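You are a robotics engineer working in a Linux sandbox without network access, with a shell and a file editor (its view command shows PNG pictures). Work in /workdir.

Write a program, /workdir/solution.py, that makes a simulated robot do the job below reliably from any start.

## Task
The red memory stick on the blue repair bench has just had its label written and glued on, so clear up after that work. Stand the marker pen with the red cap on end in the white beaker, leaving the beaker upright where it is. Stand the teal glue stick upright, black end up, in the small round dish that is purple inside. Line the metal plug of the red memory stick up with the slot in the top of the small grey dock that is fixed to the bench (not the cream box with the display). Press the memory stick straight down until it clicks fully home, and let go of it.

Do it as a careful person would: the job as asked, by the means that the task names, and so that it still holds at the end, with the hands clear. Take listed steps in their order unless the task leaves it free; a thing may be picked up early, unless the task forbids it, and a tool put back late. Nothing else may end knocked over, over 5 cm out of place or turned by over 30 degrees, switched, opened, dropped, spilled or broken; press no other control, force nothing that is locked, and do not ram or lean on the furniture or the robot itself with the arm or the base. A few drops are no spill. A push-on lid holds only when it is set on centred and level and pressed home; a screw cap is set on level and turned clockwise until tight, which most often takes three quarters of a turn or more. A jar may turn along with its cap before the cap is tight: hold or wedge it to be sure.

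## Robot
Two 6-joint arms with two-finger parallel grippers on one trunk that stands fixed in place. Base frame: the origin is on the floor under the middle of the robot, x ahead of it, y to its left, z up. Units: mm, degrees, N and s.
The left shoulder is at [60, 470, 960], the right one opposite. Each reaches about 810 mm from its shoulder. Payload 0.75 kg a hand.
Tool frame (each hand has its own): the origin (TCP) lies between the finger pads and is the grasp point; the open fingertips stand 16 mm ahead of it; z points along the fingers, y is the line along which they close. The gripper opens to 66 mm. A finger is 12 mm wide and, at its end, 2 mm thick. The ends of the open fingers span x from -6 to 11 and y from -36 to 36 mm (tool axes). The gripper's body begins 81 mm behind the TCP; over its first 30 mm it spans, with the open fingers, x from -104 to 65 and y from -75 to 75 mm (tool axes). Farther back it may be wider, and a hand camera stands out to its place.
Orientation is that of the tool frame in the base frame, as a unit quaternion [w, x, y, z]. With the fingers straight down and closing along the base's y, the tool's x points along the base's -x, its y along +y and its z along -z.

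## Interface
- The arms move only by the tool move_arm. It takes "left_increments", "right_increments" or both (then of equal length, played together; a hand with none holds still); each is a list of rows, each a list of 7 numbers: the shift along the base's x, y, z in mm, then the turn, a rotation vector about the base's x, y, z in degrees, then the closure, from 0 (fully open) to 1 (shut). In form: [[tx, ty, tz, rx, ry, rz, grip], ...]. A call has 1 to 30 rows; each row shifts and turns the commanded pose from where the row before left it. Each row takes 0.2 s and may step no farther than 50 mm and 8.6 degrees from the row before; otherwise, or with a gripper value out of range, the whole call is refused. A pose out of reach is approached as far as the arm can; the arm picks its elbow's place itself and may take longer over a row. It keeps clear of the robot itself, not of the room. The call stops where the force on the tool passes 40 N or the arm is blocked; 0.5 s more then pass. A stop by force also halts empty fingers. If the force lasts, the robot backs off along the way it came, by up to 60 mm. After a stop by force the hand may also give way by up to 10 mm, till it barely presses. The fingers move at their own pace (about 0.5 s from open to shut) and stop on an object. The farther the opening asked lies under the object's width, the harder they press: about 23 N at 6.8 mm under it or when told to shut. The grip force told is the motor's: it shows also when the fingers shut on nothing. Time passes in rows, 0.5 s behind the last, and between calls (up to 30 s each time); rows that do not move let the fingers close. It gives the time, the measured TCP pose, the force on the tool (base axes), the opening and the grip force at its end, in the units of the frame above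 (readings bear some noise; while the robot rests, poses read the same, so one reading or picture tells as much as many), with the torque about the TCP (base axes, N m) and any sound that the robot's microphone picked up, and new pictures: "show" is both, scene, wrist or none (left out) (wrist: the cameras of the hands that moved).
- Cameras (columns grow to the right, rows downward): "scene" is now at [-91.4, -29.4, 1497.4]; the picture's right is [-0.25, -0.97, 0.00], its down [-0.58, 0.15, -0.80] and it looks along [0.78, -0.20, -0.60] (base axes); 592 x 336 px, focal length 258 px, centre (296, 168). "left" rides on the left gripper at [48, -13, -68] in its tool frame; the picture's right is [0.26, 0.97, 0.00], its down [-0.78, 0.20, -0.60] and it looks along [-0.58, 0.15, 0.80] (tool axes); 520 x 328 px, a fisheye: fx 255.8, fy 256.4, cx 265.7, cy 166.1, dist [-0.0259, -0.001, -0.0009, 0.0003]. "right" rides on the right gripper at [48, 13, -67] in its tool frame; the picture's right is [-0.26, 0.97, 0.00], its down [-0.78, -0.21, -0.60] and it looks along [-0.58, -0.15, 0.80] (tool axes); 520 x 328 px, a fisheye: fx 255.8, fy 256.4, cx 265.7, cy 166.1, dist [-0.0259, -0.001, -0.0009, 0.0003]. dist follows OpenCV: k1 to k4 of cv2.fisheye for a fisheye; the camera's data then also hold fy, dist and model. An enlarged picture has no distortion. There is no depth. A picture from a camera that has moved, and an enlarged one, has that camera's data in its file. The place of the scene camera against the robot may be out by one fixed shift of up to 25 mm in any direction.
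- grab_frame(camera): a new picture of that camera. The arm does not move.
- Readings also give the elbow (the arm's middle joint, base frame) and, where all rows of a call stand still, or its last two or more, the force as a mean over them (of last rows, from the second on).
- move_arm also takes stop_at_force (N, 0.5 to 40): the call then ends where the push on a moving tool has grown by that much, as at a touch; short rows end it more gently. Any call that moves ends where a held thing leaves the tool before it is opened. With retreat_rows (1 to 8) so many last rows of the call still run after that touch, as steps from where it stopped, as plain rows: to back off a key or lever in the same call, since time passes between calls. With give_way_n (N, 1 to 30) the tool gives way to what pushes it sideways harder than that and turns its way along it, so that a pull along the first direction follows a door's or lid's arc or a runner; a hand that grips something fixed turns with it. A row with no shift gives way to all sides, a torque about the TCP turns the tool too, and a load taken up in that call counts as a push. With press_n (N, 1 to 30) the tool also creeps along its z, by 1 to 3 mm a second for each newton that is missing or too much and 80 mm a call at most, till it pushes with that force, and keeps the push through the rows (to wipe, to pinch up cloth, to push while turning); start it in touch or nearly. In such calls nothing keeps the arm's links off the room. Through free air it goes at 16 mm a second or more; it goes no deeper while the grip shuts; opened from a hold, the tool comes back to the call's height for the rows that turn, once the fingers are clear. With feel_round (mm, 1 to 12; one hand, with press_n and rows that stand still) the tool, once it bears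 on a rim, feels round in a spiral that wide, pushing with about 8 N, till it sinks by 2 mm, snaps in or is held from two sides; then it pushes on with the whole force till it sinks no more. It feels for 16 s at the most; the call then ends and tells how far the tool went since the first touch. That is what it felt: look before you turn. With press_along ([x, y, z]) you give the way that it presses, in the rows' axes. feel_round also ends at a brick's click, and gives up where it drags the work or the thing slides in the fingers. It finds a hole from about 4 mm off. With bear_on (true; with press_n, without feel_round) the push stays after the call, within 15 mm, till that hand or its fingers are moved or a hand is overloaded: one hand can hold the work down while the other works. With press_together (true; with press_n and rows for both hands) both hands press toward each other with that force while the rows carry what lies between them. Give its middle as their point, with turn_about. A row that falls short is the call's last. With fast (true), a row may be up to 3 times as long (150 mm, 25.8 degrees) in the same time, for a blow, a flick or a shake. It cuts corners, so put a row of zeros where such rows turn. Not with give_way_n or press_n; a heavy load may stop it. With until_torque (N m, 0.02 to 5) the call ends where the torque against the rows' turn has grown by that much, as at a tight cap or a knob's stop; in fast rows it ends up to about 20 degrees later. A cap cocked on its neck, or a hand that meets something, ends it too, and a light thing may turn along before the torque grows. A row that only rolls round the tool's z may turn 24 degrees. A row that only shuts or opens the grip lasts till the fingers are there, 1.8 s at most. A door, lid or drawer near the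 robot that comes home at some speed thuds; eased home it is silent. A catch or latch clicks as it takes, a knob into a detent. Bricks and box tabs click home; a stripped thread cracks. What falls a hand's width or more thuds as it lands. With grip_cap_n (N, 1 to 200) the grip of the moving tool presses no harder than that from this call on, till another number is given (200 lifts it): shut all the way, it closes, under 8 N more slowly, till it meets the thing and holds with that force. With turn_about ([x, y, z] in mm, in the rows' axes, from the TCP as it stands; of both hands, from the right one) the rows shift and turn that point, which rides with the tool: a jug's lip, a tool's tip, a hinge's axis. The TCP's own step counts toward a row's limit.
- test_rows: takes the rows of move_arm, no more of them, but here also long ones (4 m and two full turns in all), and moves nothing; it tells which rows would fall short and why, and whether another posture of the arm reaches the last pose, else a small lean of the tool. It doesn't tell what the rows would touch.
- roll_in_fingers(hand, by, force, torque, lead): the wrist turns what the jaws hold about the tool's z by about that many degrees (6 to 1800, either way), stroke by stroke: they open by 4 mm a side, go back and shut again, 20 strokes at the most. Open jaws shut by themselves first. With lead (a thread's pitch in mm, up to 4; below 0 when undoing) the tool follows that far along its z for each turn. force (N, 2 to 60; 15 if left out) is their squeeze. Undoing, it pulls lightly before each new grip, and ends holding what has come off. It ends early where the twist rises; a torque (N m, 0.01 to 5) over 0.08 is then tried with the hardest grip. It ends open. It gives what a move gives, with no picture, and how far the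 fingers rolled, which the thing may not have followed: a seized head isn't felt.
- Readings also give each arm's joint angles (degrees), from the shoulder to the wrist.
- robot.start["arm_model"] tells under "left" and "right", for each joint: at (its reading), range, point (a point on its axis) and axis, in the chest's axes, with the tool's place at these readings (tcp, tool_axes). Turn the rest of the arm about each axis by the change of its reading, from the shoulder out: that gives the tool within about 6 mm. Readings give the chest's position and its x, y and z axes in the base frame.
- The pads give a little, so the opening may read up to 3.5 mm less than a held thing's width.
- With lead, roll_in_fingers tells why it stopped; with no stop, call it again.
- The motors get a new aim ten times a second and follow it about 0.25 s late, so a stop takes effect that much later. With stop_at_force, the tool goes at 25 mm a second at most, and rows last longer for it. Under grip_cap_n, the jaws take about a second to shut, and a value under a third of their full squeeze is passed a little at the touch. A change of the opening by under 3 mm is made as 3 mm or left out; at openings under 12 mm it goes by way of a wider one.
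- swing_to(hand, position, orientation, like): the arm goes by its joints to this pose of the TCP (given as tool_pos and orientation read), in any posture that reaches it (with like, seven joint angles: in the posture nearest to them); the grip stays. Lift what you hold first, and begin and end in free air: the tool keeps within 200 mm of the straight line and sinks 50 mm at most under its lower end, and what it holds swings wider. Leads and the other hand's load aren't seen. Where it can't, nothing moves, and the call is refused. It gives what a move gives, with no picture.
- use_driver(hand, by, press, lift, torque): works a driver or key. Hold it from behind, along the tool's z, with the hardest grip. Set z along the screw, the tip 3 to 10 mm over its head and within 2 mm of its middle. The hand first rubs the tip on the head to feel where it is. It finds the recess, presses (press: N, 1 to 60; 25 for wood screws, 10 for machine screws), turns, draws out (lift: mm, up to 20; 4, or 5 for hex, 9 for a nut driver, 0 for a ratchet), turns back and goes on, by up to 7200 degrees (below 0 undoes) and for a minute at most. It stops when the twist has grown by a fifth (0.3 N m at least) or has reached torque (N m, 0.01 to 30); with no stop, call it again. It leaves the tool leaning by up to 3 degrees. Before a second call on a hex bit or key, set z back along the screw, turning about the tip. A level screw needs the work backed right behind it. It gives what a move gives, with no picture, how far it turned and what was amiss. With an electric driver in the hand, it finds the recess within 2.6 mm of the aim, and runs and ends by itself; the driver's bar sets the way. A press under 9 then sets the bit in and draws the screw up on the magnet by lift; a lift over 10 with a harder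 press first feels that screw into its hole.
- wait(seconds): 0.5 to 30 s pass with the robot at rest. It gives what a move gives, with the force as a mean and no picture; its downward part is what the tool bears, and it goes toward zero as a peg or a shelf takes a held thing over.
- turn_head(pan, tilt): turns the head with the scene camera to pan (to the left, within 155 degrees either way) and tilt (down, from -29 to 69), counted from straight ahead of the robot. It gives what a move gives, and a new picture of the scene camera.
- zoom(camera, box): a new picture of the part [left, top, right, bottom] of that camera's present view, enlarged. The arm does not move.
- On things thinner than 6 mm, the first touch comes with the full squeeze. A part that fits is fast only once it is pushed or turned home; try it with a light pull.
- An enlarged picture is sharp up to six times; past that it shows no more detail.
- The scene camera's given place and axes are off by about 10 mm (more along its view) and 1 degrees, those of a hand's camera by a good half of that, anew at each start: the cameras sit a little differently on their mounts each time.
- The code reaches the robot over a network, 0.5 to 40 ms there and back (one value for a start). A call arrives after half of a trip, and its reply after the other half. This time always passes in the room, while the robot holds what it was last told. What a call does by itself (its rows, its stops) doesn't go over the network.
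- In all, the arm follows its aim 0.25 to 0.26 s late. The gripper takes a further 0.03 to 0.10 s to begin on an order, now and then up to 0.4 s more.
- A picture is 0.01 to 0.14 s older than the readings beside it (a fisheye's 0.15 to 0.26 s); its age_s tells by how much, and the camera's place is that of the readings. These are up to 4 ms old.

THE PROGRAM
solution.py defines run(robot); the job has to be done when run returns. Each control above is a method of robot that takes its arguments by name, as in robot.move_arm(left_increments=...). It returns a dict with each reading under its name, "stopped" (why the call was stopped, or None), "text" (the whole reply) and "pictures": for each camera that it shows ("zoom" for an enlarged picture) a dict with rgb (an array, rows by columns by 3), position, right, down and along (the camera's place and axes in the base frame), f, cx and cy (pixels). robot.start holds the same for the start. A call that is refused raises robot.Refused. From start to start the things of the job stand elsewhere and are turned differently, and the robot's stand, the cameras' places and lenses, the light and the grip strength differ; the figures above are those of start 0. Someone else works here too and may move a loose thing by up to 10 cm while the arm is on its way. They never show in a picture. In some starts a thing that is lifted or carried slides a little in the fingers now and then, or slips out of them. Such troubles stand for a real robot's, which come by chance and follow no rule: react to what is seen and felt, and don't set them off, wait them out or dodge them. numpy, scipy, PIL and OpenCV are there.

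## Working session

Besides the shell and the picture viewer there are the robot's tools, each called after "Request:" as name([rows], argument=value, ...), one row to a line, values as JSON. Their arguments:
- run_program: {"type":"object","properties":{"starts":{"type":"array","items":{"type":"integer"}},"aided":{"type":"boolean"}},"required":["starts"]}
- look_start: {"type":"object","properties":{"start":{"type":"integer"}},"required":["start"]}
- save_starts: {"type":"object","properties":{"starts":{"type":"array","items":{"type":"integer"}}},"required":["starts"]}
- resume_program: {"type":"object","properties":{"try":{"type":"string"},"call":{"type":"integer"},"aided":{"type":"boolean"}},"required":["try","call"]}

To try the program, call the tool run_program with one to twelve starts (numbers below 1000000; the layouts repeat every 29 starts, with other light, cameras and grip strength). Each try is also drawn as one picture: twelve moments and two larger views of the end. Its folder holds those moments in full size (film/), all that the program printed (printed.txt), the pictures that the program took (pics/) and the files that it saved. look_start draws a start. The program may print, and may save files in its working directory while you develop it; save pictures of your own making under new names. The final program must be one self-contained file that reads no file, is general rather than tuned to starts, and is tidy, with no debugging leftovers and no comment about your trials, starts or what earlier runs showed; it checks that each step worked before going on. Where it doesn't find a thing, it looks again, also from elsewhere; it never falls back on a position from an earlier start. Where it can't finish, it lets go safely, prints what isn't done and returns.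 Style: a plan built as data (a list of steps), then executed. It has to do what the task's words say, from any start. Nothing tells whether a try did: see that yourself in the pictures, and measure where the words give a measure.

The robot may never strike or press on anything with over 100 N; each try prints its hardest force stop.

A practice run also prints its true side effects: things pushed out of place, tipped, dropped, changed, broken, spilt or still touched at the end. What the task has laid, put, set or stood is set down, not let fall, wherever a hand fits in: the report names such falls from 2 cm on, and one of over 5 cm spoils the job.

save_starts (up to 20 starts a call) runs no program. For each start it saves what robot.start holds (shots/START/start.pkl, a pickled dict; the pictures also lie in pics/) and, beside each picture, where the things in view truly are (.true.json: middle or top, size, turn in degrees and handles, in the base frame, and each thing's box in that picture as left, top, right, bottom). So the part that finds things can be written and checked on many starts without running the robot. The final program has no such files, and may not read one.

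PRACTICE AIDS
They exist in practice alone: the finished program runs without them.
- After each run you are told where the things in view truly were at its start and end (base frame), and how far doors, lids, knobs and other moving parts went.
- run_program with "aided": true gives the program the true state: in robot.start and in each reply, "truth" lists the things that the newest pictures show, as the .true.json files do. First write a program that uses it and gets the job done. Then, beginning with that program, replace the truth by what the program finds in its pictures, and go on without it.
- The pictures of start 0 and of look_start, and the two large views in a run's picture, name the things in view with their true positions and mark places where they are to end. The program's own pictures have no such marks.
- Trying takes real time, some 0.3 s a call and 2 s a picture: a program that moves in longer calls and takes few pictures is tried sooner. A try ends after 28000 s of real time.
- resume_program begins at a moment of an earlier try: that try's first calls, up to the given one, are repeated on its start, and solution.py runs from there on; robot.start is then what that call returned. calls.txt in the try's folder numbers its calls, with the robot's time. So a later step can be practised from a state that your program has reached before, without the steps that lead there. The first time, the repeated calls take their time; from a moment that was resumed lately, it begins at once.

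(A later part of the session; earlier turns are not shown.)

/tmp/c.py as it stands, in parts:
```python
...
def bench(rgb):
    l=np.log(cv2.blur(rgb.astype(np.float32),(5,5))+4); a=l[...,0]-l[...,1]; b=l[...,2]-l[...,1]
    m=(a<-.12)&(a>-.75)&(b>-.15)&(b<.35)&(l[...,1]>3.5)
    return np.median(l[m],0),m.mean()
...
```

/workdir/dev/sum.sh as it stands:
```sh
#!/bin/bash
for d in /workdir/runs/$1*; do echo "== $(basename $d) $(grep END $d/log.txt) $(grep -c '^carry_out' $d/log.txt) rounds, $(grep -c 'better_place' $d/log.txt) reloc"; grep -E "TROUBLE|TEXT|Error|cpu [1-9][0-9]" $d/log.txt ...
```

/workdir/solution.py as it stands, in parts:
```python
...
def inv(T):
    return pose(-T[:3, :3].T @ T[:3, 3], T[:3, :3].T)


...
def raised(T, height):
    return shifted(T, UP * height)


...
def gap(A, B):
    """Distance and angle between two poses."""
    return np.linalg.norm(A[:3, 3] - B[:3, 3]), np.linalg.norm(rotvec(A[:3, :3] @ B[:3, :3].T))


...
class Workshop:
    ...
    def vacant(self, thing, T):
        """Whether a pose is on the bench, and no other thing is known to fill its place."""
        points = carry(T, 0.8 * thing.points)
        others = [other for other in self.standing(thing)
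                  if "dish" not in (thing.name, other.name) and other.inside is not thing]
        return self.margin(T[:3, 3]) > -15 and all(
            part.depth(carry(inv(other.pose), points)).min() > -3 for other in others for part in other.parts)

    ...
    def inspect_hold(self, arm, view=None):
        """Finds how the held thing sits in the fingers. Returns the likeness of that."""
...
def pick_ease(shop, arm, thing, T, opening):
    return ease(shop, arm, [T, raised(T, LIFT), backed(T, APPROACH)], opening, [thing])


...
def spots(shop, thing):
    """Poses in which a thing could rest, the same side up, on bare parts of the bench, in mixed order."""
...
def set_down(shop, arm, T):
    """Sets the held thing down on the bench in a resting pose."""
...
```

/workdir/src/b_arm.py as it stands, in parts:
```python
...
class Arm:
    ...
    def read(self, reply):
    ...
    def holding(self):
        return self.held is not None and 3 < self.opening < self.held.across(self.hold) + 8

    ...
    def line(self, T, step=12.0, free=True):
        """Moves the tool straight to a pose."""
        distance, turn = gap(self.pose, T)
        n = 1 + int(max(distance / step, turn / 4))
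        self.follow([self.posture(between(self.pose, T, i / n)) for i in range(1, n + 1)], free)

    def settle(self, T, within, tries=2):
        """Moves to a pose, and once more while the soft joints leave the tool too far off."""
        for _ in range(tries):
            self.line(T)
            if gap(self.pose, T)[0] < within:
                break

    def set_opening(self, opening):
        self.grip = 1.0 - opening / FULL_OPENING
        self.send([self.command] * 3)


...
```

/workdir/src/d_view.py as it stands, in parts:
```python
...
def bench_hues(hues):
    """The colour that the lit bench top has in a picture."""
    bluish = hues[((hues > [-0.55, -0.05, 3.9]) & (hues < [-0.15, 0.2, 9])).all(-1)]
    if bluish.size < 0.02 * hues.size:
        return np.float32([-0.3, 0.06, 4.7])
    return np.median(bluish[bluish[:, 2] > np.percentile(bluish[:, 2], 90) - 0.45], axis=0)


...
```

```bash
cd /workdir; cat src/i_plug.py src/x_check.py src/y_steps.py src/z_run.py; cat dev/dbg.py
```

```text
def plug_offset(shop, arm, home, doubt):
    """From one close view, corrects the arm's pose and its hold. Returns the plug's way from home.

    doubt is how far, in mm, the arm may be from where it is thought to be.
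    """
    stick, dock = arm.held, shop.things["dock"]
    both = np.vstack([carry(arm.pose @ arm.hold, stick.corners), carry(dock.pose, dock.corners)])
    view = shop.picture(arm.name, both, 3)
    guesses = [raised(dock.pose, share * doubt) for share in (0, -0.3, 0.3, -0.6, 0.6)]
    T, like = locate(dock.parts, guesses, view, doubt, 2.5, doubt * np.repeat([0.7, 0.2], 3),
                     shop.blockers(arm.name, dock))
    if like > SEEN:
        arm.truly_at(dock.pose @ inv(T) @ arm.pose)
        view.camera = dock.pose @ inv(T) @ view.camera
    if shop.inspect_hold(arm, view) < SEEN or like < SEEN and doubt > 10:
        raise Trouble("the hand camera does not show the plug and the slot clearly")
    tip = [0, 0, -stick.length / 2]
    return carry(arm.pose @ arm.hold, tip) - carry(home, tip)


def press_home(arm, home):
    """Pushes the held stick straight down, harder step by step, then eases off to a light push."""
    slack, trim = arm.command - arm.q, np.zeros(3)
    level = home @ inv(arm.hold)
    for force in range(3, 31, 3):
        clicked, off = arm.clicked, arm.pose[:3, 3] - level[:3, 3]
        trim -= 0.7 * off * [1, 1, 0]
        q = arm.posture(shifted(level, trim + UP * off[2]))
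        arm.send([q + slack + strain(arm.name, q, -force * UP)] * 3)
        if clicked or off[2] < -5:
            break
    light = arm.q - arm.lag - PLAY / 2 + strain(arm.name, arm.q, -7 * UP)
    arm.send([arm.command + (light - arm.command) * share for share in (0.3, 0.6, 1, 1)])


def plug_in(shop, step, arm):
    """Lines the held stick's plug up with the dock's slot, presses it home and lets go."""
    stick, dock = arm.held, shop.things[step.into]
    seat = bring_over(shop, step, arm)
    home = dock.pose @ seat.final
    arm.line(dock.pose @ seat.entry @ inv(arm.hold))
    plug_offset(shop, arm, home, 16)
    for _ in range(4):
        for height, doubt in ((14, 7), (8.5, 4), (8.5, 4), (8.5, 4), (8.5, 4)):
            arm.settle(raised(home, height) @ inv(arm.hold), height / 10)
            offset = plug_offset(shop, arm, home, doubt)
            if np.hypot(*offset[:2]) < 1.2 and offset[2] < 11:
                break
        arm.sounds.clear()
        arm.line(raised(home, 0.5) @ inv(arm.hold), 2.0, free=False)
        if plug_offset(shop, arm, home, 1.5)[2] < 4.5:
            press_home(arm, home)
            if arm.clicked:
                let_go(shop, arm)
                stick.pose, stick.inside, stick.clicked = home, dock, arm.clicked
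                return
        arm.line(raised(arm.pose, 12), 3.0)
        check_hold(shop, arm)
    raise Trouble("the memory stick does not click home")




# ------------------------------------------------------------------ checks


def pen_in_beaker(shop, pen, beaker, camera):
    """Whether a red end of the pen shows in the mouth of the beaker."""
    mouth = carry(beaker.pose, turned((42, 45), (54, 80), sides=16))
    view = shop.picture(camera, mouth, 15)
    region = cv2.fillConvexPoly(np.zeros_like(view.mask("red")), cv2.convexHull(np.int32(view.project(mouth))), 1)
    if (view.mask("red") * region).sum() * view.pixel_size(mouth[0]) ** 2 < 40:
        return False
    pen.pose = raised(beaker.pose, 12)
    return True


def glue_in_dish(shop, glue, dish, camera):
    """Whether the glue stick is seen upright, black end up, inside the rim of the dish."""
    T, like = shop.confirm(glue, camera, raised(glue.resting(dish.pose[:3, 3], np.eye(3)), 3), 22.0)
    if like < SEEN or np.linalg.norm(T[:2, 3] - dish.pose[:2, 3]) > 21:
        return False
    glue.pose = T
    return True


def stick_in_dock(shop, stick, dock, camera):
    """Whether the memory stick is seen standing in the slot of the dock."""
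    home = raised(dock.pose, SLOT_FLOOR + stick.length / 2)
    T, like = shop.confirm(stick, camera, home, 4.0, (3, 3, 1, 2, 2, 2))
    if like < SEEN or gap(T, home)[0] > 6:
        return False
    stick.pose = home
    return True




# -------------------------------------------------------------------- plan

# A step takes a thing and stands it in a target, by place; check tells whether it is seen there.
#   clicks: whether it must also have clicked home
#   stations: where the fingers may take the thing, along its axis from its middle
#   side: whether the held thing reaches towards the hand camera (1) or away from it (-1)
#   either_end, yaws, leans: how the thing may be turned in the target
#   floor: where its lower end comes to, from the target's middle
#   depth, standoff: how far above that, and how far back, it is first held for a look
Step = namedtuple("Step", "words thing into place check clicks stations side either_end yaws leans "
                          "floor depth standoff")

PLAN = [
    Step("stand the marker pen in the beaker", "pen", "beaker", sink_in, pen_in_beaker, clicks=False,
         stations=(-56, -47, 47, 54), side=-1, either_end=True, yaws=range(0, 360, 15),
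         leans=(0, -8, 8, -16, 16), floor=-50.0, depth=130.0, standoff=0.0),
    Step("stand the glue stick in the dish", "glue", "dish", stand_on, glue_in_dish, clicks=False,
         stations=(7, 18), side=1, either_end=False, yaws=range(0, 360, 15),
         leans=(0, -4, 4), floor=-3.5, depth=30.0, standoff=0.0),
    Step("press the memory stick into the dock", "stick", "dock", plug_in, stick_in_dock, clicks=True,
         stations=(12,), side=1, either_end=False, yaws=(0, 180),
         leans=(0,), floor=SLOT_FLOOR, depth=18.0, standoff=30.0),
]
TRIES = 7          # for each step
SEARCH_TRIES = 4   # how many of them a search uses up that finds nothing from any viewpoint
DONE, OPEN, UNSEEN = "done", "open", "unseen"


# ----------------------------------------------------------------- running


def clear_hands(shop):
    """Sets down whatever a hand still holds, and takes both hands off the bench."""
    for arm in shop.arms.values():
        thing = arm.held
        if arm.holding():
            shop.inspect_hold(arm)
            arm.line(raised(arm.pose, 15))
            free = itertools.chain([thing.pose] * shop.vacant(thing, thing.pose), spots(shop, thing))
            set_down(shop, arm, next((T for T in free if pick_ease(
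                shop, arm, thing, raised(T, 3) @ inv(arm.hold), arm.opening + 12) is not None), thing.pose))
        arm.held = None
        if np.abs(arm.q - arm.parked).max() > 5:
            if room(shop, arm.pose, arm.opening) < 10:
                arm.line(raised(backed(arm.pose, 25), 15))
            travel(shop, arm, arm.parked)


def viewpoints(shop):
    """Cameras to look with, one after another: the head as it is, the head turned, then each hand."""
    yield "scene"
    known = [thing.pose[:3, 3] for thing in shop.standing()]
    middle = np.mean(known, axis=0) if known else np.r_[WORK_AREA.mean(0), BENCH_TOP]
    ray = middle - shop.head_given[:3, 3]
    for aside in (0, -20, 20):
        shop.turn_head(heading(ray) + aside, angle(ray, UP) - 90)
        yield "scene"
    for arm in shop.arms.values() if known else ():
        point = middle + 0.2 * (shoulder(arm.name) - middle) * [1, 1, 0]
        try:
            look_at(shop, arm, point, leaning(heading(point - shoulder(arm.name)), 5), (220, 170, 270))
        except Trouble as trouble:
            print(f"Trouble: {trouble}")
        else:
            yield arm.name
        clear_hands(shop)


def assess(shop, step, camera, found):
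    """What one camera tells about a step. found collects the targets that have been seen afresh."""
    thing, target = shop.things[step.thing], shop.things[step.into]
    if not (target in found or shop.find(target, camera)
            or not thing.inside and shop.find(thing, camera) and shop.find(target, camera)):
        return UNSEEN
    found.add(target)
    thing.inside = target if thing.pose is not None and step.check(shop, thing, target, camera) else None
    if thing.inside:
        return DONE if thing.clicked == step.clicks else OPEN
    return OPEN if shop.find(thing, camera) else UNSEEN


def review(shop, wanted):
    """Looks at the whole job afresh, from elsewhere too while one of the wanted steps is unseen."""
    states, found = dict.fromkeys(PLAN, UNSEEN), set()
    for camera in viewpoints(shop):
        states.update({step: assess(shop, step, camera, found) for step in PLAN if states[step] == UNSEEN})
        if all(states[step] != UNSEEN for step in wanted):
            break
    clear_hands(shop)
    return states


def examine(shop, thing):
    """Tells with the nearer hand's camera how a thing has come to lie, where that is in doubt."""
    point, rests = thing.pose[:3, 3], list(shop.lookalikes(thing, thing.pose))
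    if len(rests) > 1:
        arm = min(shop.arms.values(), key=lambda arm: np.linalg.norm(point - shoulder(arm.name)))
        look_at(shop, arm, point, leaning(heading(point - shoulder(arm.name)), 10), (130, 170, 220))
        thing.pose = max(rests, key=lambda rest: shop.confirm(thing, arm.name, rest, 16.0, NEAR_BENCH)[1])
        clear_hands(shop)


def carry_out(shop, step):
    """Does one step. Where its thing lies awkwardly, it is first set down in a better place."""
    thing = shop.things[step.thing]
    shop.map_bench()
    if thing.tried:
        examine(shop, thing)
    grip = best_way(shop, step, shop.arms.values(), {})
    if not thing.inside and (grip is None or grip.merit < FAIR_MERIT):
        way, spot = better_place(shop, step)
        if way:
            thing.tried.append(way)
            look_over(shop, way, thing)
            pick(shop, way, thing)
            set_down(shop, way.arm, spot)
            thing.tried.clear()
            clear_hands(shop)
            shop.find(thing)
            grip = best_way(shop, step, shop.arms.values(), {})
    if grip is None:
        raise Trouble(f"no hand can take the {thing.name} so as to {step.words}")
    try:
        look_over(shop, grip, thing)
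        grip = best_way(shop, step, [grip.arm], {}) or grip
    finally:
        thing.tried.append(grip)
    pick(shop, grip, thing)
    step.place(shop, step, grip.arm)


def run(robot):
    """Works through the plan, and tells at the end what is done and what is not."""
    shop = Workshop(robot)
    tries, states = dict.fromkeys(PLAN, TRIES), dict.fromkeys(PLAN, UNSEEN)
    for _ in range(TRIES * len(PLAN) + 5):
        try:
            clear_hands(shop)
            wanted = [step for step in PLAN if tries[step] > 0]
            states = review(shop, wanted)
            step = next((step for step in wanted if states[step] != DONE), None)
            if step is None:
                break
            tries[step] -= 1 if states[step] == OPEN else SEARCH_TRIES
            if states[step] == UNSEEN:
                raise Trouble(f"the things are not seen that it takes to {step.words}")
            carry_out(shop, step)
        except (Trouble, robot.Refused) as trouble:
            print(f"Trouble: {trouble}")
    for step, state in states.items():
        print(f"{'Done' if state == DONE else 'Not done'}: {step.words}")

# ======================= dev logging (not part of the program)
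import time,pickle,os,functools,traceback
np.set_printoptions(suppress=True,precision=1,linewidth=170)
_log=None; _depth=[0]; _S={}; _n=[0]
def P(*a):
    global _log
    if _log is None: _log=open('log.txt','w')
    print(' '*_depth[0]+' '.join(str(round(x,2)) if isinstance(x,float) else str(x) for x in a),file=_log,flush=True)
_NAMES={'marker pen':'pen','rinsing beaker':'beaker','bed glue dauber':'glue','glue dish':'dish','memory stick':'stick','memory stick dock':'dock'}
def _nm(x):
    if isinstance(x,(Thing,Arm)): return x.name
    if isinstance(x,str): return x
    if isinstance(x,Grip):
        T=inv(x.hold); return 'grip(%s m%.2f op%.0f at%s z%s x%s)'%(x.arm.name,x.merit,x.opening,T[:3,3],np.round(T[:3,2],2).tolist(),np.round(T[:3,0],2).tolist())
    if hasattr(x,'words'): return x.thing
def _wrap(owner,name,after=None,quiet=False):
    f=owner[name] if isinstance(owner,dict) else getattr(owner,name)
    @functools.wraps(f)
    def g(*a,**k):
        if not quiet: P(name,*[n for n in map(_nm,a) if n],'#%d'%_S.get('calls',0))
        _depth[0]+=1; t=time.process_time()
        try:
            r=f(*a,**k)
            if after: after(r,*a,**k)
            if time.process_time()-t>3 and name in('best_way','travel','best_seat','find','candidates'): P('cpu',time.process_time()-t)
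            return r
        except Trouble as e:
            if not getattr(e,'told',0): P('TROUBLE',e); e.told=1
            raise
        finally: _depth[0]-=1
    if isinstance(owner,dict): owner[name]=g
    else: setattr(owner,name,g)
def _draw(view,items,name):
    im=np.ascontiguousarray((255*(view.rgb[:,:,::-1]/255)**.7).astype(np.uint8))
    for parts,T,col in items:
        e=outline(parts,T,view,6*view.pixel_size(T[:3,3]))[0]
        for u in view.project(carry(T,e.point)).clip(-1e4,1e4): cv2.circle(im,(int(round(u[0]*8)),int(round(u[1]*8))),6,col,-1,cv2.LINE_AA,3)
    _n[0]+=1; cv2.putText(im,'%d %s'%(_n[0],name),(4,14),0,.5,(0,255,255),1)
    cv2.imwrite('v%03d.jpg'%_n[0],im,[1,90]); return _n[0]
def _after_locate(r,parts,guesses,view,*a,**k):
    T,like=r; G=guesses[0]
    n=_draw(view,[(parts,G,(255,128,0))]+([(parts,T,(0,255,0))] if T is not None else []),'%s %.2f'%(parts[0].colour,like))
    if parts[0].colour=='grey' or a[2][1]<1 or like<.75 and like>.4:
        pk=lambda p:(p.colour,p.corners)
        pickle.dump(dict(png=cv2.imencode('.png',view.rgb.astype(np.uint8))[1],camera=view.camera,focal=view.focal,centre=view.centre,dist=view.dist,parts=[pk(p) for p in parts],guesses=guesses,args=a[:3],blockers=[(pk(p),B) for p,B in a[3]],T=T,like=like,truth=_truth(None)),open('v%03d.pkl'%n,'wb'))
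    P('locate v%03d'%n,parts[0].colour,len(parts),'like',float(like),*(('d',T[:3,3]-G[:3,3],rotvec(T[:3,:3]@G[:3,:3].T)) if T is not None else ()))
def _after_line(r,arm,T,*a,**k): P('line err',arm.pose[:3,3]-T[:3,3],rotvec(arm.pose[:3,:3]@T[:3,:3].T),'op',arm.opening,'F',np.array(arm.reply[arm.name+'_force']),'jr %.0f'%joint_room(arm.q))
def _after_bear(r,shop,arm,*a,**k): P('bias',arm.errors)
def _truth(shop):
    tr=_S.get('truth',{})
    return {k:(np.array(v['centre']),v.get('yaw'),v.get('tilt')) for k,v in tr.items()}
class _Spy:
    def __init__(s,robot): s.r=robot; s.start=robot.start; s.Refused=robot.Refused; s._see(robot.start)
    def _see(s,rep):
        for t in rep.get('truth') or []:
            if t['name'] in _NAMES: _S.setdefault('truth',{})[_NAMES[t['name']]]=t
    def __getattr__(s,n):
        def call(**k):
            rep=getattr(s.r,n)(**k); _S['calls']=_S.get('calls',0)+1; s._see(rep)
            for l in rep['text'].split('\n'):
                if any(w in l for w in ('sound','click','thud','heard','stopped','short')): P('TEXT',l[:300])
            return rep
        return call
def _after_hold(r,shop,arm,*a,**k):
    T=inv(arm.hold); P('hold: tool at',T[:3,3],'z',np.round(T[:3,2],2).tolist(),'op',arm.opening,'est',(arm.pose@arm.hold)[:3,3],'true',_truth(shop).get([k for k,v in shop.things.items() if v is arm.held][0]))
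def _after_survey(r,shop,t,*a,**k):
    P('found' if r else 'UNSEEN',None if t.pose is None else (t.pose[:3,3],np.round(t.pose[:3,2],2).tolist()),_truth(shop).get([k for k,v in shop.things.items() if v is t][0]))
_G=globals()
_wrap(_G,'locate',_after_locate,True); _wrap(Arm,'line',_after_line,True); _wrap(Workshop,'take_bearings',_after_bear); _wrap(Workshop,'sight'); _wrap(Workshop,'inspect_hold',_after_hold); _wrap(Workshop,'find',_after_survey); _wrap(Workshop,'turn_head')
_wrap(_G,'best_way',lambda r,*a,**k:P('->',_nm(r)))
_wrap(_G,'best_seat',lambda r,shop,step,arm:P('-> m%.2f'%r.merit,'tool z',np.round((shop.things[step.into].pose@r.final@inv(arm.hold))[:3,2],2).tolist(),'x',np.round((shop.things[step.into].pose@r.final@inv(arm.hold))[:3,0],2).tolist()))
_wrap(_G,'travel',lambda r,shop,arm,goal:P('q',arm.q,'err',arm.q-goal,'op',arm.opening))
for _f in ('clear_hands','examine','look_at','set_down','look_over','pick','let_go','sink_in','stand_on','plug_in','relocate','recover','carry_out','bring_over','line_up','press_home','lower'):
    if _f in _G: _wrap(_G,_f)
_wrap(Workshop,'watch')
_wrap(_G,'plug_offset',lambda r,*a:P('offset',r))
_send=Arm.send
def _s(arm,commands,**k):
    _send(arm,commands,**k)
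    if _S.get('press'): P('push at',arm.pose[:3,3],'F',np.array(arm.reply[arm.name+'_force']),_truth(None).get('stick'))
Arm.send=_s
_press=press_home
def press_home(*a):
    _S['press']=1
    try: return _press(*a)
    finally: _S['press']=0
_wrap(_G,'review',lambda r,*a:P('STATES',list(r.values())))
_lk=likeness
_cal=Workshop.calibrate
def _c(shop,arm,view):
    _cal0=lambda shop,arm,view:_cal(arm,view)
    got=[]
    _G['likeness']=lambda *a:got.append(_lk(*a)) or got[-1]
    try: _cal0(shop,arm,view)
    finally: _G['likeness']=_lk; P('calib',[round(g.like,2) for g in got],None if arm.mount is None else (arm.mount[:3,3],rotvec(arm.mount[:3,:3])))
Workshop.calibrate=_c
_co=carry_out
def carry_out(shop,step,*a):
    if not os.path.exists('start.pkl'): pickle.dump(shop.robot.start,open('start.pkl','wb'))
    _dump(shop,'st%d.pkl'%_S['calls']); return _co(shop,step,*a)
_wrap(_G,'better_place',lambda r,*a:P('->',_nm(r[0]),None if r[1] is None else (r[1][:3,3],heading(r[1][:3,2]))))
_run=run
def run(robot):
    try: _run(_Spy(robot))
    except Exception: P(traceback.format_exc()); raise
    finally: P('END calls',_S.get('calls'),'cpu',time.process_time(),'stick',_truth(None).get('stick'))
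def _dump(shop,name):
    key={id(t):k for k,t in shop.things.items()}
    pickle.dump(dict(arms={n:{k:(key.get(id(v)) if k=='held' else v) for k,v in a.__dict__.items() if k not in('robot','reply')} for n,a in shop.arms.items()},
        things={k:(t.pose,key.get(id(t.inside))) for k,t in shop.things.items()},shop={k:v for k,v in shop.__dict__.items() if k in('head_fix','head_given')}),open(name,'wb'))
def _restore(robot,start,path):
    now=robot.start; robot.start=pickle.load(open('/workdir/shots/%d/start.pkl'%start,'rb')) if os.path.exists('/workdir/shots/%d/start.pkl'%start) else pickle.load(open(os.path.dirname(path)+'/start.pkl','rb'))
    shop=Workshop(robot); s=pickle.load(open(path,'rb'))
    for n,d in s['arms'].items():
        a=shop.arms[n]; a.__dict__.update(d); a.held=shop.things.get(a.held)
        if n+'_tool_pos' in now: a.read(now)
    for k,(T,i) in s['things'].items(): shop.things[k].pose=T; shop.things[k].inside=shop.things.get(i)
    shop.__dict__.update(s['shop']); return shop
```

```bash
cd /workdir; python3 - <<'E'
import re
p='src/b_arm.py'; s=open(p).read()
old=s[s.index('    def settle(self'):s.index('    def set_opening')]
new='''    def settle(self, T, within):
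        """Moves to a pose, and once more if the soft joints leave the tool too far off."""
        self.line(T)
        if gap(self.pose, T)[0] > within:
            self.line(T)

'''
open(p,'w').write(s.replace(old,new))
p='src/z_run.py'; s=open(p).read()
old=s[s.index('def clear_hands'):s.index('        arm.held = None\n')]
new='''def put_back(shop, arm):
    """Sets the held thing down where it was taken from, or else on a bare spot within reach."""
    thing = arm.held
    shop.inspect_hold(arm)
    arm.line(raised(arm.pose, 15))
    places = itertools.chain([thing.pose] if shop.vacant(thing, thing.pose) else [], spots(shop, thing))
    reachable = (T for T in places
                 if pick_ease(shop, arm, thing, raised(T, 3) @ inv(arm.hold), arm.opening + 12) is not None)
    set_down(shop, arm, next(reachable, thing.pose))


def clear_hands(shop):
    """Sets down whatever a hand still holds, and takes both hands off the bench."""
    for arm in shop.arms.values():
        if arm.holding():
            put_back(shop, arm)
'''
open(p,'w').write(s.replace(old,new))
E
grep -n "settle(" src/*.py; cat dev/fault.py; dev/mk.sh dev/dbg.py dev/fault.py; python3 -c "import ast;ast.parse(open('solution.py').read())"; tail -c 300 src/i_plug.py | od -c | tail -5
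```

```text
src/b_arm.py:178:    def settle(self, T, within):
src/h_moves.py:45:    arm.settle(backed(thing.pose @ inv(grip.hold), 0.4 * APPROACH), 1.5)
src/h_moves.py:49:    arm.settle(thing.pose @ inv(grip.hold), 1.0)
src/h_moves.py:75:        arm.settle(T @ inv(hold), 2.0)
src/h_moves.py:118:    arm.settle(target.pose @ seat.entry @ inv(arm.hold), 2.5)
src/h_moves.py:119:    arm.settle(target.pose @ seat.final @ inv(arm.hold), 2.0)
src/h_moves.py:128:    arm.settle(target.pose @ seat.entry @ inv(arm.hold), 2.5)
src/i_plug.py:45:            arm.settle(raised(home, height) @ inv(arm.hold), height / 10)

# ======================= dev fault injection (not part of the program)
_dropped=set(); _follow=Arm.follow; _bring=bring_over; _rng=None
WHICH=('marker pen','glue stick')
def bring_over(shop,step,arm):
    global _rng
    if _rng is None: _rng=np.random.default_rng(int(abs(shop.things['beaker'].pose[0,3]*1000)))
    if arm.held.name in WHICH and arm.held.name not in _dropped:
        _dropped.add(arm.held.name)
        seat=best_seat(shop,step,arm); aim=shop.things[step.into].pose@seat.entry@inv(arm.hold)
        path=route(shop,arm,arm.posture(raised(aim,8))); n=1+int(len(path)*_rng.uniform(0,.8))
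        arm.follow(path[:n])
        if arm.held.name=='glue stick':
            G=arm.pose@arm.hold; c=G[:3,3]; arm.line(pose(c)@pose(R=rot(*(_rng.choice([-1,1])*14*arm.pose[:3,1])))@pose(-c)@arm.pose)
        P('INJECT drop',arm.held.name,(arm.pose@arm.hold)[:3,3])
        arm.set_opening(arm.opening+14); arm.set_opening(0); arm.set_opening(0)
        raise Trouble('injected drop')
    return _bring(shop,step,arm)
0000360                   r   a   i   s   e       T   r   o   u   b   l
0000400   e   (   "   t   h   e       m   e   m   o   r   y       s   t
0000420   i   c   k       d   o   e   s       n   o   t       c   l   i
0000440   c   k       h   o   m   e   "   )  \n  \n  \n
0000454
```

Request:
run_program(starts=[83,85,86,58], aided=true)

```text
start 83: the program ran to its end; ended at 553 s after 396 calls; force stops 4, the hardest at 40 N; side effects: none; picture: runs/030_start83/film.png
truly, at the start (base frame, mm): marker pen middle [462.0, -56.0, 909.0], turned -12.0 degrees; rinsing beaker middle [644.0, -206.0, 960.0], turned 102.0 degrees; bed glue dauber middle [498.0, 160.0, 949.0], turned -100.0 degrees; glue dish middle [597.0, 95.0, 906.0], turned -53.0 degrees; memory stick dock middle [552.0, 127.0, 915.0], turned -135.0 degrees; first aid cabinet door middle [429.0, -642.0, 1530.0], turned to 0.0 degrees (shut 0.0, open 105.0)
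truly, at the end (base frame, mm): marker pen middle [644.0, -205.0, 971.0], turned 41.0 degrees; rinsing beaker middle [644.0, -206.0, 960.0], turned 102.0 degrees; bed glue dauber middle [601.0, 93.0, 952.0], turned 83.0 degrees; glue dish middle [598.0, 93.0, 906.0], turned -52.0 degrees; memory stick dock middle [552.0, 127.0, 915.0], turned -135.0 degrees
truly, parts that move: first aid cabinet door turns from 0 (shut) to 105 (open) degrees: 0 at the start, 0 to 0 on the way, 0 at the end; writer file dial turns from 0 (shut) to 120 (open) degrees: 0 at the start, 0 to 0 on the way, 0 at the end; writer copy button slides from 0 (shut) to 3 (open) mm: -0 at the start, -0 to -0 on the way, -0 at the end; laptop power button slides from 0 (shut) to 2 (open) mm: -0 at the start, -0 to -0 on the way, -0 at the end
Trouble: injected drop
Trouble: injected drop
Done: stand the marker pen in the beaker
Done: stand the glue stick in the dish
Done: press the memory stick into the dock

start 85: the program ran to its end; ended at 380 s after 237 calls; force stops 0; side effects: none; picture: runs/030_start85/film.png
truly, at the start (base frame, mm): marker pen middle [469.0, 23.0, 909.0], turned -36.0 degrees; rinsing beaker middle [610.0, -106.0, 960.0], turned 166.0 degrees; bed glue dauber middle [450.0, 186.0, 949.0], turned 58.0 degrees; glue dish middle [536.0, 71.0, 906.0], turned 145.0 degrees; memory stick dock middle [552.0, 198.0, 915.0], turned -135.0 degrees; memory stick middle [418.0, 121.0, 904.0], turned 135.0 degrees; first aid cabinet door middle [429.0, -571.0, 1530.0], turned to 0.0 degrees (shut 0.0, open 105.0)
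truly, at the end (base frame, mm): marker pen middle [607.0, -106.0, 971.0], turned 0.0 degrees; rinsing beaker middle [610.0, -106.0, 960.0], turned 166.0 degrees; bed glue dauber middle [534.0, 71.0, 952.0], turned 44.0 degrees; glue dish middle [536.0, 71.0, 906.0], turned 145.0 degrees; memory stick dock middle [552.0, 198.0, 915.0], turned -135.0 degrees; memory stick middle [552.0, 198.0, 946.0], turned 43.0 degrees; timing belt middle [707.0, 368.0, 903.0], turned -133.0 degrees; first aid cabinet door middle [429.0, -571.0, 1530.0], turned to 0.0 degrees (shut 0.0, open 105.0); writer copy button middle [653.0, 80.0, 944.0], slid to -0.0 (shut 0.0, open 3.0)
truly, parts that move: first aid cabinet door turns from 0 (shut) to 105 (open) degrees: 0 at the start, 0 to 0 on the way, 0 at the end; writer file dial turns from 0 (shut) to 120 (open) degrees: 0 at the start, 0 to 0 on the way, 0 at the end; writer copy button slides from 0 (shut) to 3 (open) mm: -0 at the start, -0 to -0 on the way, -0 at the end; laptop power button slides from 0 (shut) to 2 (open) mm: -0 at the start, -0 to -0 on the way, -0 at the end
Trouble: injected drop
Trouble: injected drop
Done: stand the marker pen in the beaker
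Done: stand the glue stick in the dish
Done: press the memory stick into the dock

start 86: the program ran to its end; ended at 44 s after 170 calls; force stops 0; side effects: none; picture: runs/030_start86/film.png
truly, at the start (base frame, mm): marker pen middle [461.0, -41.0, 909.0], turned -56.0 degrees; rinsing beaker middle [667.0, -226.0, 960.0], turned 167.0 degrees; bed glue dauber middle [448.0, 132.0, 949.0], turned 7.0 degrees; glue dish middle [587.0, 71.0, 906.0], turned -96.0 degrees; memory stick dock middle [552.0, 127.0, 915.0], turned -135.0 degrees; first aid cabinet door middle [429.0, -642.0, 1530.0], turned to 0.0 degrees (shut 0.0, open 105.0)
truly, at the end (base frame, mm): marker pen middle [461.0, -41.0, 909.0], turned -56.0 degrees; rinsing beaker middle [667.0, -226.0, 960.0], turned 167.0 degrees; bed glue dauber middle [448.0, 132.0, 949.0], turned 7.0 degrees; glue dish middle [587.0, 71.0, 906.0], turned -96.0 degrees; memory stick dock middle [552.0, 127.0, 915.0], turned -135.0 degrees
truly, parts that move: first aid cabinet door turns from 0 (shut) to 105 (open) degrees: 0 at the start, 0 to 0 on the way, 0 at the end
Trouble: the things are not seen that it takes to stand the marker pen in the beaker
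Trouble: the things are not seen that it takes to stand the marker pen in the beaker
Trouble: the things are not seen that it takes to stand the glue stick in the dish
Trouble: the things are not seen that it takes to stand the glue stick in the dish
Trouble: the things are not seen that it takes to press the memory stick into the dock
Trouble: the things are not seen that it takes to press the memory stick into the dock
Not done: stand the marker pen in the beaker
Not done: stand the glue stick in the dish
Not done: press the memory stick into the dock

start 58: the program ran to its end; ended at 386 s after 264 calls; force stops 0; side effects: none; picture: runs/030_start58/film.png
truly, at the start (base frame, mm): marker pen middle [486.0, -71.0, 909.0], turned -39.0 degrees; rinsing beaker middle [645.0, -221.0, 960.0], turned 78.0 degrees; bed glue dauber middle [455.0, 93.0, 949.0], turned -10.0 degrees; glue dish middle [536.0, 0.0, 906.0], turned 169.0 degrees; memory stick dock middle [552.0, 127.0, 915.0], turned -135.0 degrees; first aid cabinet door middle [429.0, -642.0, 1530.0], turned to 0.0 degrees (shut 0.0, open 105.0)
truly, at the end (base frame, mm): marker pen middle [647.0, -223.0, 968.0], turned -172.0 degrees; rinsing beaker middle [644.0, -226.0, 960.0], turned 78.0 degrees; bed glue dauber middle [580.0, 57.0, 952.0], turned -104.0 degrees; glue dish middle [581.0, 57.0, 906.0], turned 169.0 degrees; memory stick dock middle [552.0, 127.0, 915.0], turned -135.0 degrees
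truly, parts that move: first aid cabinet door turns from 0 (shut) to 105 (open) degrees: 0 at the start, 0 to 0 on the way, 0 at the end; writer file dial turns from 0 (shut) to 120 (open) degrees: 0 at the start, 0 to 0 on the way, 0 at the end; writer copy button slides from 0 (shut) to 3 (open) mm: -0 at the start, -0 to -0 on the way, -0 at the end; laptop power button slides from 0 (shut) to 2 (open) mm: -0 at the start, -0 to -0 on the way, -0 at the end
Trouble: injected drop
Trouble: the left arm was stopped in row 10 (left hand): the held thing left the tool; the commanded pose is now the measured one
Done: stand the marker pen in the beaker
Done: stand the glue stick in the dish
Done: press the memory stick into the dock
```

```bash
cd /workdir; dev/sum.sh 030; head -40 runs/030_start86/log.txt; ls runs/030_start86 | head -20; ls runs/030_start86/pics | head
```

```text
== 030_start58 END calls 264 cpu 162.23 stick (array([552., 127., 946.]), 43.0, 0) 5 rounds, 0 reloc
 TROUBLE injected drop
  cpu 12.01
 TEXT stopped in row 10 (left hand): the held thing left the tool; the commanded pose is now the measured one
 TROUBLE the left arm was stopped in row 10 (left hand): the held thing left the tool; the commanded pose is now the measured one
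== 030_start83 END calls 396 cpu 281.15 stick (array([552., 127., 946.]), 44.0, 0) 5 rounds, 1 reloc
 TEXT heard: thud
 TROUBLE injected drop
 TROUBLE injected drop
  cpu 12.36
  cpu 11.86
  cpu 12.86
  cpu 13.52
  cpu 12.83
  cpu 17.87
   TEXT stopped in row 5 (left hand): the force on the tool passed its limit at 40 N (the readings are from after the stop); the commanded pose is now the measured one
    TEXT stopped in row 3 (left hand): the force on the tool passed its limit at 40 N (the readings are from after the stop); the commanded pose is now the measured one
    TEXT stopped in row 4 (left hand): the force on the tool passed its limit at 40 N (the readings are from after the stop); the commanded pose is now the measured one
  TEXT stopped in row 3 (left hand): the force on the tool passed its limit at 40 N (the readings are from after the stop); the commanded pose is now the measured one
== 030_start85 END calls 237 cpu 165.28 stick (array([552., 198., 946.]), 43.0, 0) 5 rounds, 1 reloc
 TEXT heard: thud
 TROUBLE injected drop
 TROUBLE injected drop
== 030_start86 END calls 170 cpu 17.18 stick None 0 rounds, 0 reloc
Not done: stand the marker pen in the beaker
Not done: stand the glue stick in the dish
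Not done: press the memory stick into the dock
clear_hands #0
 travel left #0
  q [ -0.1 -23.4 102.7  -0.  101.   -0.1] err [-0.  -0.1 -0.1  0.   0.1 -0. ] op 66.0
 travel right #1
  q [  0.  -23.3 102.6   0.1 101.1   0.2] err [ 0.1 -0.1 -0.  -0.   0.2 -0. ] op 66.0
review #2
 find beaker scene #2
  UNSEEN None (array([ 667., -226.,  960.]), 167.0, 0)
 find marker pen scene #3
  UNSEEN None (array([461., -41., 909.]), -56.0, 0)
 find dish scene #4
  UNSEEN None (array([587.,  71., 906.]), -96.0, 0)
 find glue stick scene #5
  UNSEEN None (array([448., 132., 949.]), 7.0, 0)
 find dock scene #6
  UNSEEN None (array([552., 127., 915.]), -135.0, 0)
 find memory stick scene #7
  UNSEEN None None
 turn_head #8
 find beaker scene #9
  UNSEEN None (array([ 667., -226.,  960.]), 167.0, 0)
 find marker pen scene #10
  UNSEEN None (array([461., -41., 909.]), -56.0, 0)
 find dish scene #11
  UNSEEN None (array([587.,  71., 906.]), -96.0, 0)
 find glue stick scene #12
  UNSEEN None (array([448., 132., 949.]), 7.0, 0)
 find dock scene #13
  UNSEEN None (array([552., 127., 915.]), -135.0, 0)
 find memory stick scene #14
  UNSEEN None None
 turn_head #15
 find beaker scene #16
  UNSEEN None (array([ 667., -226.,  960.]), 167.0, 0)
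 find marker pen scene #17
  UNSEEN None (array([461., -41., 909.]), -56.0, 0)
 find dish scene #18
  UNSEEN None (array([587.,  71., 906.]), -96.0, 0)
 find glue stick scene #19
  UNSEEN None (array([448., 132., 949.]), 7.0, 0)
calls.txt
film
film.png
log.txt
pics
printed.txt
solution.py
000_left.json
000_left.png
000_right.json
000_right.png
000_scene.json
000_scene.png
003_scene.json
003_scene.png
004_scene.json
004_scene.png
```

View /workdir/runs/030_start86/film.png

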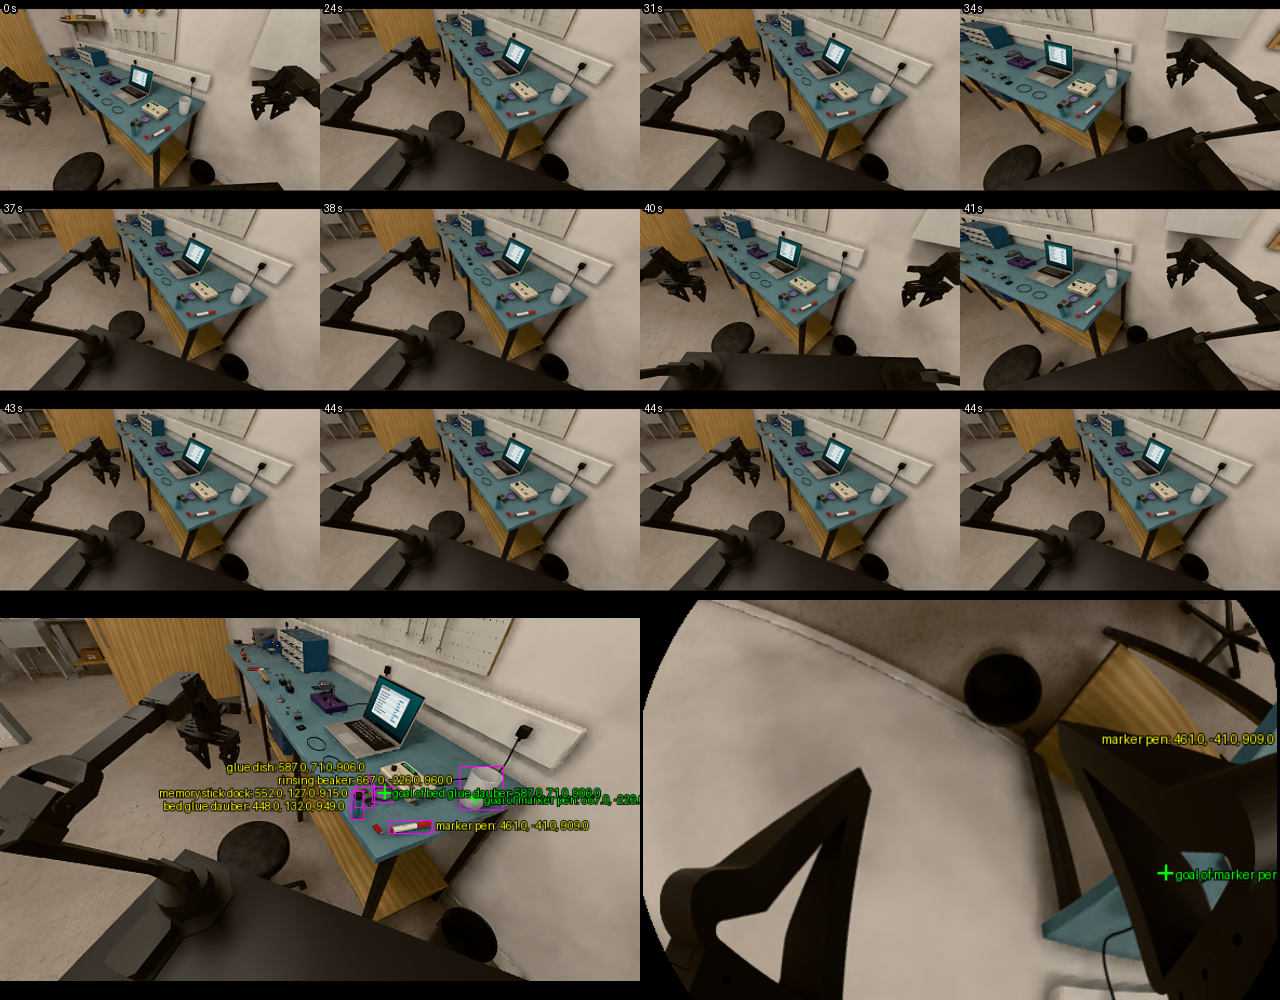

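```bash
cd /workdir; cat dev/t.py | head -60; ls shots | wc -l; ls shots | sort -n | tr '\n' ' '; cat > /tmp/h.py <<'E'
import sys,json,cv2,numpy as np,glob
exec(''.join(open(f).read() for f in sorted(glob.glob('/workdir/src/*.py'))))
d='/workdir/runs/030_start86/pics/'
for n in ('000_scene','003_scene','000_left','000_right'):
    rgb=cv2.imread(d+n+'.png')[:,:,::-1].astype(np.float32)
    b=cv2.GaussianBlur(rgb,(0,0),.8)
    hues=np.log(b+4)@np.array([[1,0,0],[-1,-1,1],[0,1,0]],np.float32)
    m=(hues[...,0]<-0.1)&(hues[...,2]>3.9)
    print(n,bench_hues(hues),m.mean(),np.percentile(hues[m],[10,50,90],axis=0).round(2).tolist() if m.any() else None, ((hues > [-0.55, -0.05, 3.9]) & (hues < [-0.15, 0.2, 9])).all(-1).mean())
E
python3 /tmp/h.py
```

```text
import glob,json,pickle,sys,os,time
for f in sorted(glob.glob('/workdir/src/*.py')): exec(compile(open(f).read(),f,'exec'))
np.set_printoptions(suppress=True,precision=2,linewidth=170)
def load(png):
    p=json.load(open(png[:-4]+'.json')); p['rgb']=cv2.imread(png)[:,:,::-1].copy(); return p
def draw(view,items,sc=1,gamma=.7):
    im=(255*(view.rgb[:,:,::-1]/255)**gamma).astype(np.uint8); im=np.ascontiguousarray(cv2.resize(im,None,fx=sc,fy=sc,interpolation=cv2.INTER_CUBIC))
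    for parts,T,col in items:
        e=outline(parts,T,view,5*view.pixel_size(T[:3,3]))[0]
        for u in (view.project(carry(T,e.point))+.5)*sc-.5: cv2.circle(im,(int(round(u[0]*8)),int(round(u[1]*8))),6,col,-1,cv2.LINE_AA,3)
    return im
def sheet(ims,cols,f='/tmp/a.png',sc=1):
    h=max(i.shape[0] for i in ims); w=max(i.shape[1] for i in ims); g=[]
    for i in ims:
        c=np.zeros((h,w,3),np.uint8); c[:i.shape[0],:i.shape[1]]=i; g.append(c)
    while len(g)%cols: g.append(np.zeros_like(g[0]))
    o=np.vstack([np.hstack(g[i:i+cols]) for i in range(0,len(g),cols)])
    cv2.imwrite(f,cv2.resize(o,None,fx=sc,fy=sc,interpolation=cv2.INTER_AREA))
from scipy.optimize import least_squares
29
0 1 2 3 4 5 6 7 8 9 10 11 12 13 14 15 16 17 18 19 20 21 22 23 24 25 26 27 28 000_scene [-0.3   0.06  4.7 ] 0.09260879182754182 [[-0.34, -0.12, 4.25], [-0.28, -0.08, 4.66], [-0.19, -0.06, 4.79]] 0.0028605614543114545
003_scene [-0.3   0.06  4.7 ] 0.09253840894465895 [[-0.34, -0.12, 4.25], [-0.28, -0.08, 4.66], [-0.19, -0.06, 4.79]] 0.0029208896396396397
000_left [-0.26882124  0.00720549  4.761054  ] 0.11042448405253283 [[-0.34, -0.01, 4.4], [-0.27, 0.01, 4.74], [-0.2, 0.02, 4.84]] 0.10222795497185741
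000_right [-2.4956465e-01 -1.2454987e-03  4.5220208e+00] 0.03341932457786116 [[-0.45, -0.02, 4.11], [-0.26, -0.0, 4.47], [-0.18, 0.02, 4.66]] 0.031666275797373356
```

Request:
save_starts(starts=[2000,2001,2002,2003,2004,2005,2006,2007,2008,2009,2010,2011,2012,2013,2014,2015,2016,2017,2018,2019])

```text
shots/2000: start.pkl, pics/000_scene.true.json, pics/000_right.true.json, pics/000_left.true.json
shots/2001: start.pkl, pics/000_scene.true.json, pics/000_right.true.json, pics/000_left.true.json
shots/2002: start.pkl, pics/000_scene.true.json, pics/000_right.true.json, pics/000_left.true.json
shots/2003: start.pkl, pics/000_scene.true.json, pics/000_right.true.json, pics/000_left.true.json
shots/2004: start.pkl, pics/000_scene.true.json, pics/000_right.true.json, pics/000_left.true.json
shots/2005: start.pkl, pics/000_scene.true.json, pics/000_right.true.json, pics/000_left.true.json
shots/2006: start.pkl, pics/000_scene.true.json, pics/000_right.true.json, pics/000_left.true.json
shots/2007: start.pkl, pics/000_scene.true.json, pics/000_right.true.json, pics/000_left.true.json
shots/2008: start.pkl, pics/000_scene.true.json, pics/000_right.true.json, pics/000_left.true.json
shots/2009: start.pkl, pics/000_scene.true.json, pics/000_right.true.json, pics/000_left.true.json
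shots/2010: start.pkl, pics/000_scene.true.json, pics/000_right.true.json, pics/000_left.true.json
shots/2011: start.pkl, pics/000_scene.true.json, pics/000_right.true.json, pics/000_left.true.json
shots/2012: start.pkl, pics/000_scene.true.json, pics/000_right.true.json, pics/000_left.true.json
shots/2013: start.pkl, pics/000_scene.true.json, pics/000_right.true.json, pics/000_left.true.json
shots/2014: start.pkl, pics/000_scene.true.json, pics/000_right.true.json, pics/000_left.true.json
shots/2015: start.pkl, pics/000_scene.true.json, pics/000_right.true.json, pics/000_left.true.json
shots/2016: start.pkl, pics/000_scene.true.json, pics/000_right.true.json, pics/000_left.true.json
shots/2017: start.pkl, pics/000_scene.true.json, pics/000_right.true.json, pics/000_left.true.json
shots/2018: start.pkl, pics/000_scene.true.json, pics/000_right.true.json, pics/000_left.true.json
shots/2019: start.pkl, pics/000_scene.true.json, pics/000_right.true.json, pics/000_left.true.json
```

```bash
cd /workdir; ls shots/2000 shots/2000/pics; cat dev/finds.py; cat dev/marg.py
```

```text
shots/2000:
pics
start.pkl

shots/2000/pics:
000_left.json
000_left.png
000_left.true.json
000_right.json
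000_right.png
000_right.true.json
000_scene.json
000_scene.png
000_scene.true.json
import sys,glob,re,numpy as np
for pre in sys.argv[1:]:
  for f in sorted(glob.glob(f'/workdir/runs/{pre}*/log.txt')):
    L=open(f).read().split('\n'); ctx=''
    for i,l in enumerate(L):
        if re.match(r'(review|carry_out| look_over| bring_over)',l): ctx=l.split()[0]
        if re.match(r'\s*find ',l):
            likes=[]; j=i+1
            while not re.match(r'\s*(found|UNSEEN)',L[j]):
                if 'locate' in L[j]: likes.append((L[j].split()[1],float(L[j].split()[5])))
                j+=1
            m=max(likes,key=lambda x:x[1],default=('',0))
            if m[1]<.75: print(f.split('/')[3],ctx,l.strip(),L[j].split()[0],len(likes),m,sorted(x[1] for x in likes)[-3:])
import sys,glob,re,collections,numpy as np
G=collections.defaultdict(list)
for pre in sys.argv[1:]:
  for f in sorted(glob.glob(f'/workdir/runs/{pre}*/log.txt')):
    L=open(f).read().split('\n'); stack=[]
    for l in L:
        ind=len(l)-len(l.lstrip()); w=l.split()
        if not w: continue
        if re.search(r'#\d+$',l): stack=[s for s in stack if s[0]<ind]+[(ind,w)]
        elif w[0]=='locate':
            par=[s for s in stack if s[0]<ind-1] ; 
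            if not par: continue
            p=par[-1][1]; G[(p[0],w[2]+w[3] if p[0]!='take_bearings' else '')].append((float(w[5]),f.split('/')[3][4:]+'/'+w[1]))
for k,v in sorted(G.items()):
    v.sort(); a=np.array([x[0] for x in v]); print(k,len(a),np.percentile(a,[5,25,50]).round(2),[x for x in v if x[0]>.3][:3])
```

Request:
save_starts(starts=[2020,2021,2022,2023,2024,2025,2026,2027,2028,2029,2030,2031,2032,2033,2034,2035,2036,2037,2038,2039])

```text
shots/2020: start.pkl, pics/000_scene.true.json, pics/000_right.true.json, pics/000_left.true.json
shots/2021: start.pkl, pics/000_scene.true.json, pics/000_right.true.json, pics/000_left.true.json
shots/2022: start.pkl, pics/000_scene.true.json, pics/000_right.true.json, pics/000_left.true.json
shots/2023: start.pkl, pics/000_scene.true.json, pics/000_right.true.json, pics/000_left.true.json
shots/2024: start.pkl, pics/000_scene.true.json, pics/000_right.true.json, pics/000_left.true.json
shots/2025: start.pkl, pics/000_scene.true.json, pics/000_right.true.json, pics/000_left.true.json
shots/2026: start.pkl, pics/000_scene.true.json, pics/000_right.true.json, pics/000_left.true.json
shots/2027: start.pkl, pics/000_scene.true.json, pics/000_right.true.json, pics/000_left.true.json
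shots/2028: start.pkl, pics/000_scene.true.json, pics/000_right.true.json, pics/000_left.true.json
shots/2029: start.pkl, pics/000_scene.true.json, pics/000_right.true.json, pics/000_left.true.json
shots/2030: start.pkl, pics/000_scene.true.json, pics/000_right.true.json, pics/000_left.true.json
shots/2031: start.pkl, pics/000_scene.true.json, pics/000_right.true.json, pics/000_left.true.json
shots/2032: start.pkl, pics/000_scene.true.json, pics/000_right.true.json, pics/000_left.true.json
shots/2033: start.pkl, pics/000_scene.true.json, pics/000_right.true.json, pics/000_left.true.json
shots/2034: start.pkl, pics/000_scene.true.json, pics/000_right.true.json, pics/000_left.true.json
shots/2035: start.pkl, pics/000_scene.true.json, pics/000_right.true.json, pics/000_left.true.json
shots/2036: start.pkl, pics/000_scene.true.json, pics/000_right.true.json, pics/000_left.true.json
shots/2037: start.pkl, pics/000_scene.true.json, pics/000_right.true.json, pics/000_left.true.json
shots/2038: start.pkl, pics/000_scene.true.json, pics/000_right.true.json, pics/000_left.true.json
shots/2039: start.pkl, pics/000_scene.true.json, pics/000_right.true.json, pics/000_left.true.json
```

Request:
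save_starts(starts=[2040,2041,2042,2043,2044,2045,2046,2047,2048,2049,2050,2051,2052,2053,2054,2055,2056,2057,2058,2059])

```text
shots/2040: start.pkl, pics/000_scene.true.json, pics/000_right.true.json, pics/000_left.true.json
shots/2041: start.pkl, pics/000_scene.true.json, pics/000_right.true.json, pics/000_left.true.json
shots/2042: start.pkl, pics/000_scene.true.json, pics/000_right.true.json, pics/000_left.true.json
shots/2043: start.pkl, pics/000_scene.true.json, pics/000_right.true.json, pics/000_left.true.json
shots/2044: start.pkl, pics/000_scene.true.json, pics/000_right.true.json, pics/000_left.true.json
shots/2045: start.pkl, pics/000_scene.true.json, pics/000_right.true.json, pics/000_left.true.json
shots/2046: start.pkl, pics/000_scene.true.json, pics/000_right.true.json, pics/000_left.true.json
shots/2047: start.pkl, pics/000_scene.true.json, pics/000_right.true.json, pics/000_left.true.json
shots/2048: start.pkl, pics/000_scene.true.json, pics/000_right.true.json, pics/000_left.true.json
shots/2049: start.pkl, pics/000_scene.true.json, pics/000_right.true.json, pics/000_left.true.json
shots/2050: start.pkl, pics/000_scene.true.json, pics/000_right.true.json, pics/000_left.true.json
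shots/2051: start.pkl, pics/000_scene.true.json, pics/000_right.true.json, pics/000_left.true.json
shots/2052: start.pkl, pics/000_scene.true.json, pics/000_right.true.json, pics/000_left.true.json
shots/2053: start.pkl, pics/000_scene.true.json, pics/000_right.true.json, pics/000_left.true.json
shots/2054: start.pkl, pics/000_scene.true.json, pics/000_right.true.json, pics/000_left.true.json
shots/2055: start.pkl, pics/000_scene.true.json, pics/000_right.true.json, pics/000_left.true.json
shots/2056: start.pkl, pics/000_scene.true.json, pics/000_right.true.json, pics/000_left.true.json
shots/2057: start.pkl, pics/000_scene.true.json, pics/000_right.true.json, pics/000_left.true.json
shots/2058: start.pkl, pics/000_scene.true.json, pics/000_right.true.json, pics/000_left.true.json
shots/2059: start.pkl, pics/000_scene.true.json, pics/000_right.true.json, pics/000_left.true.json
```

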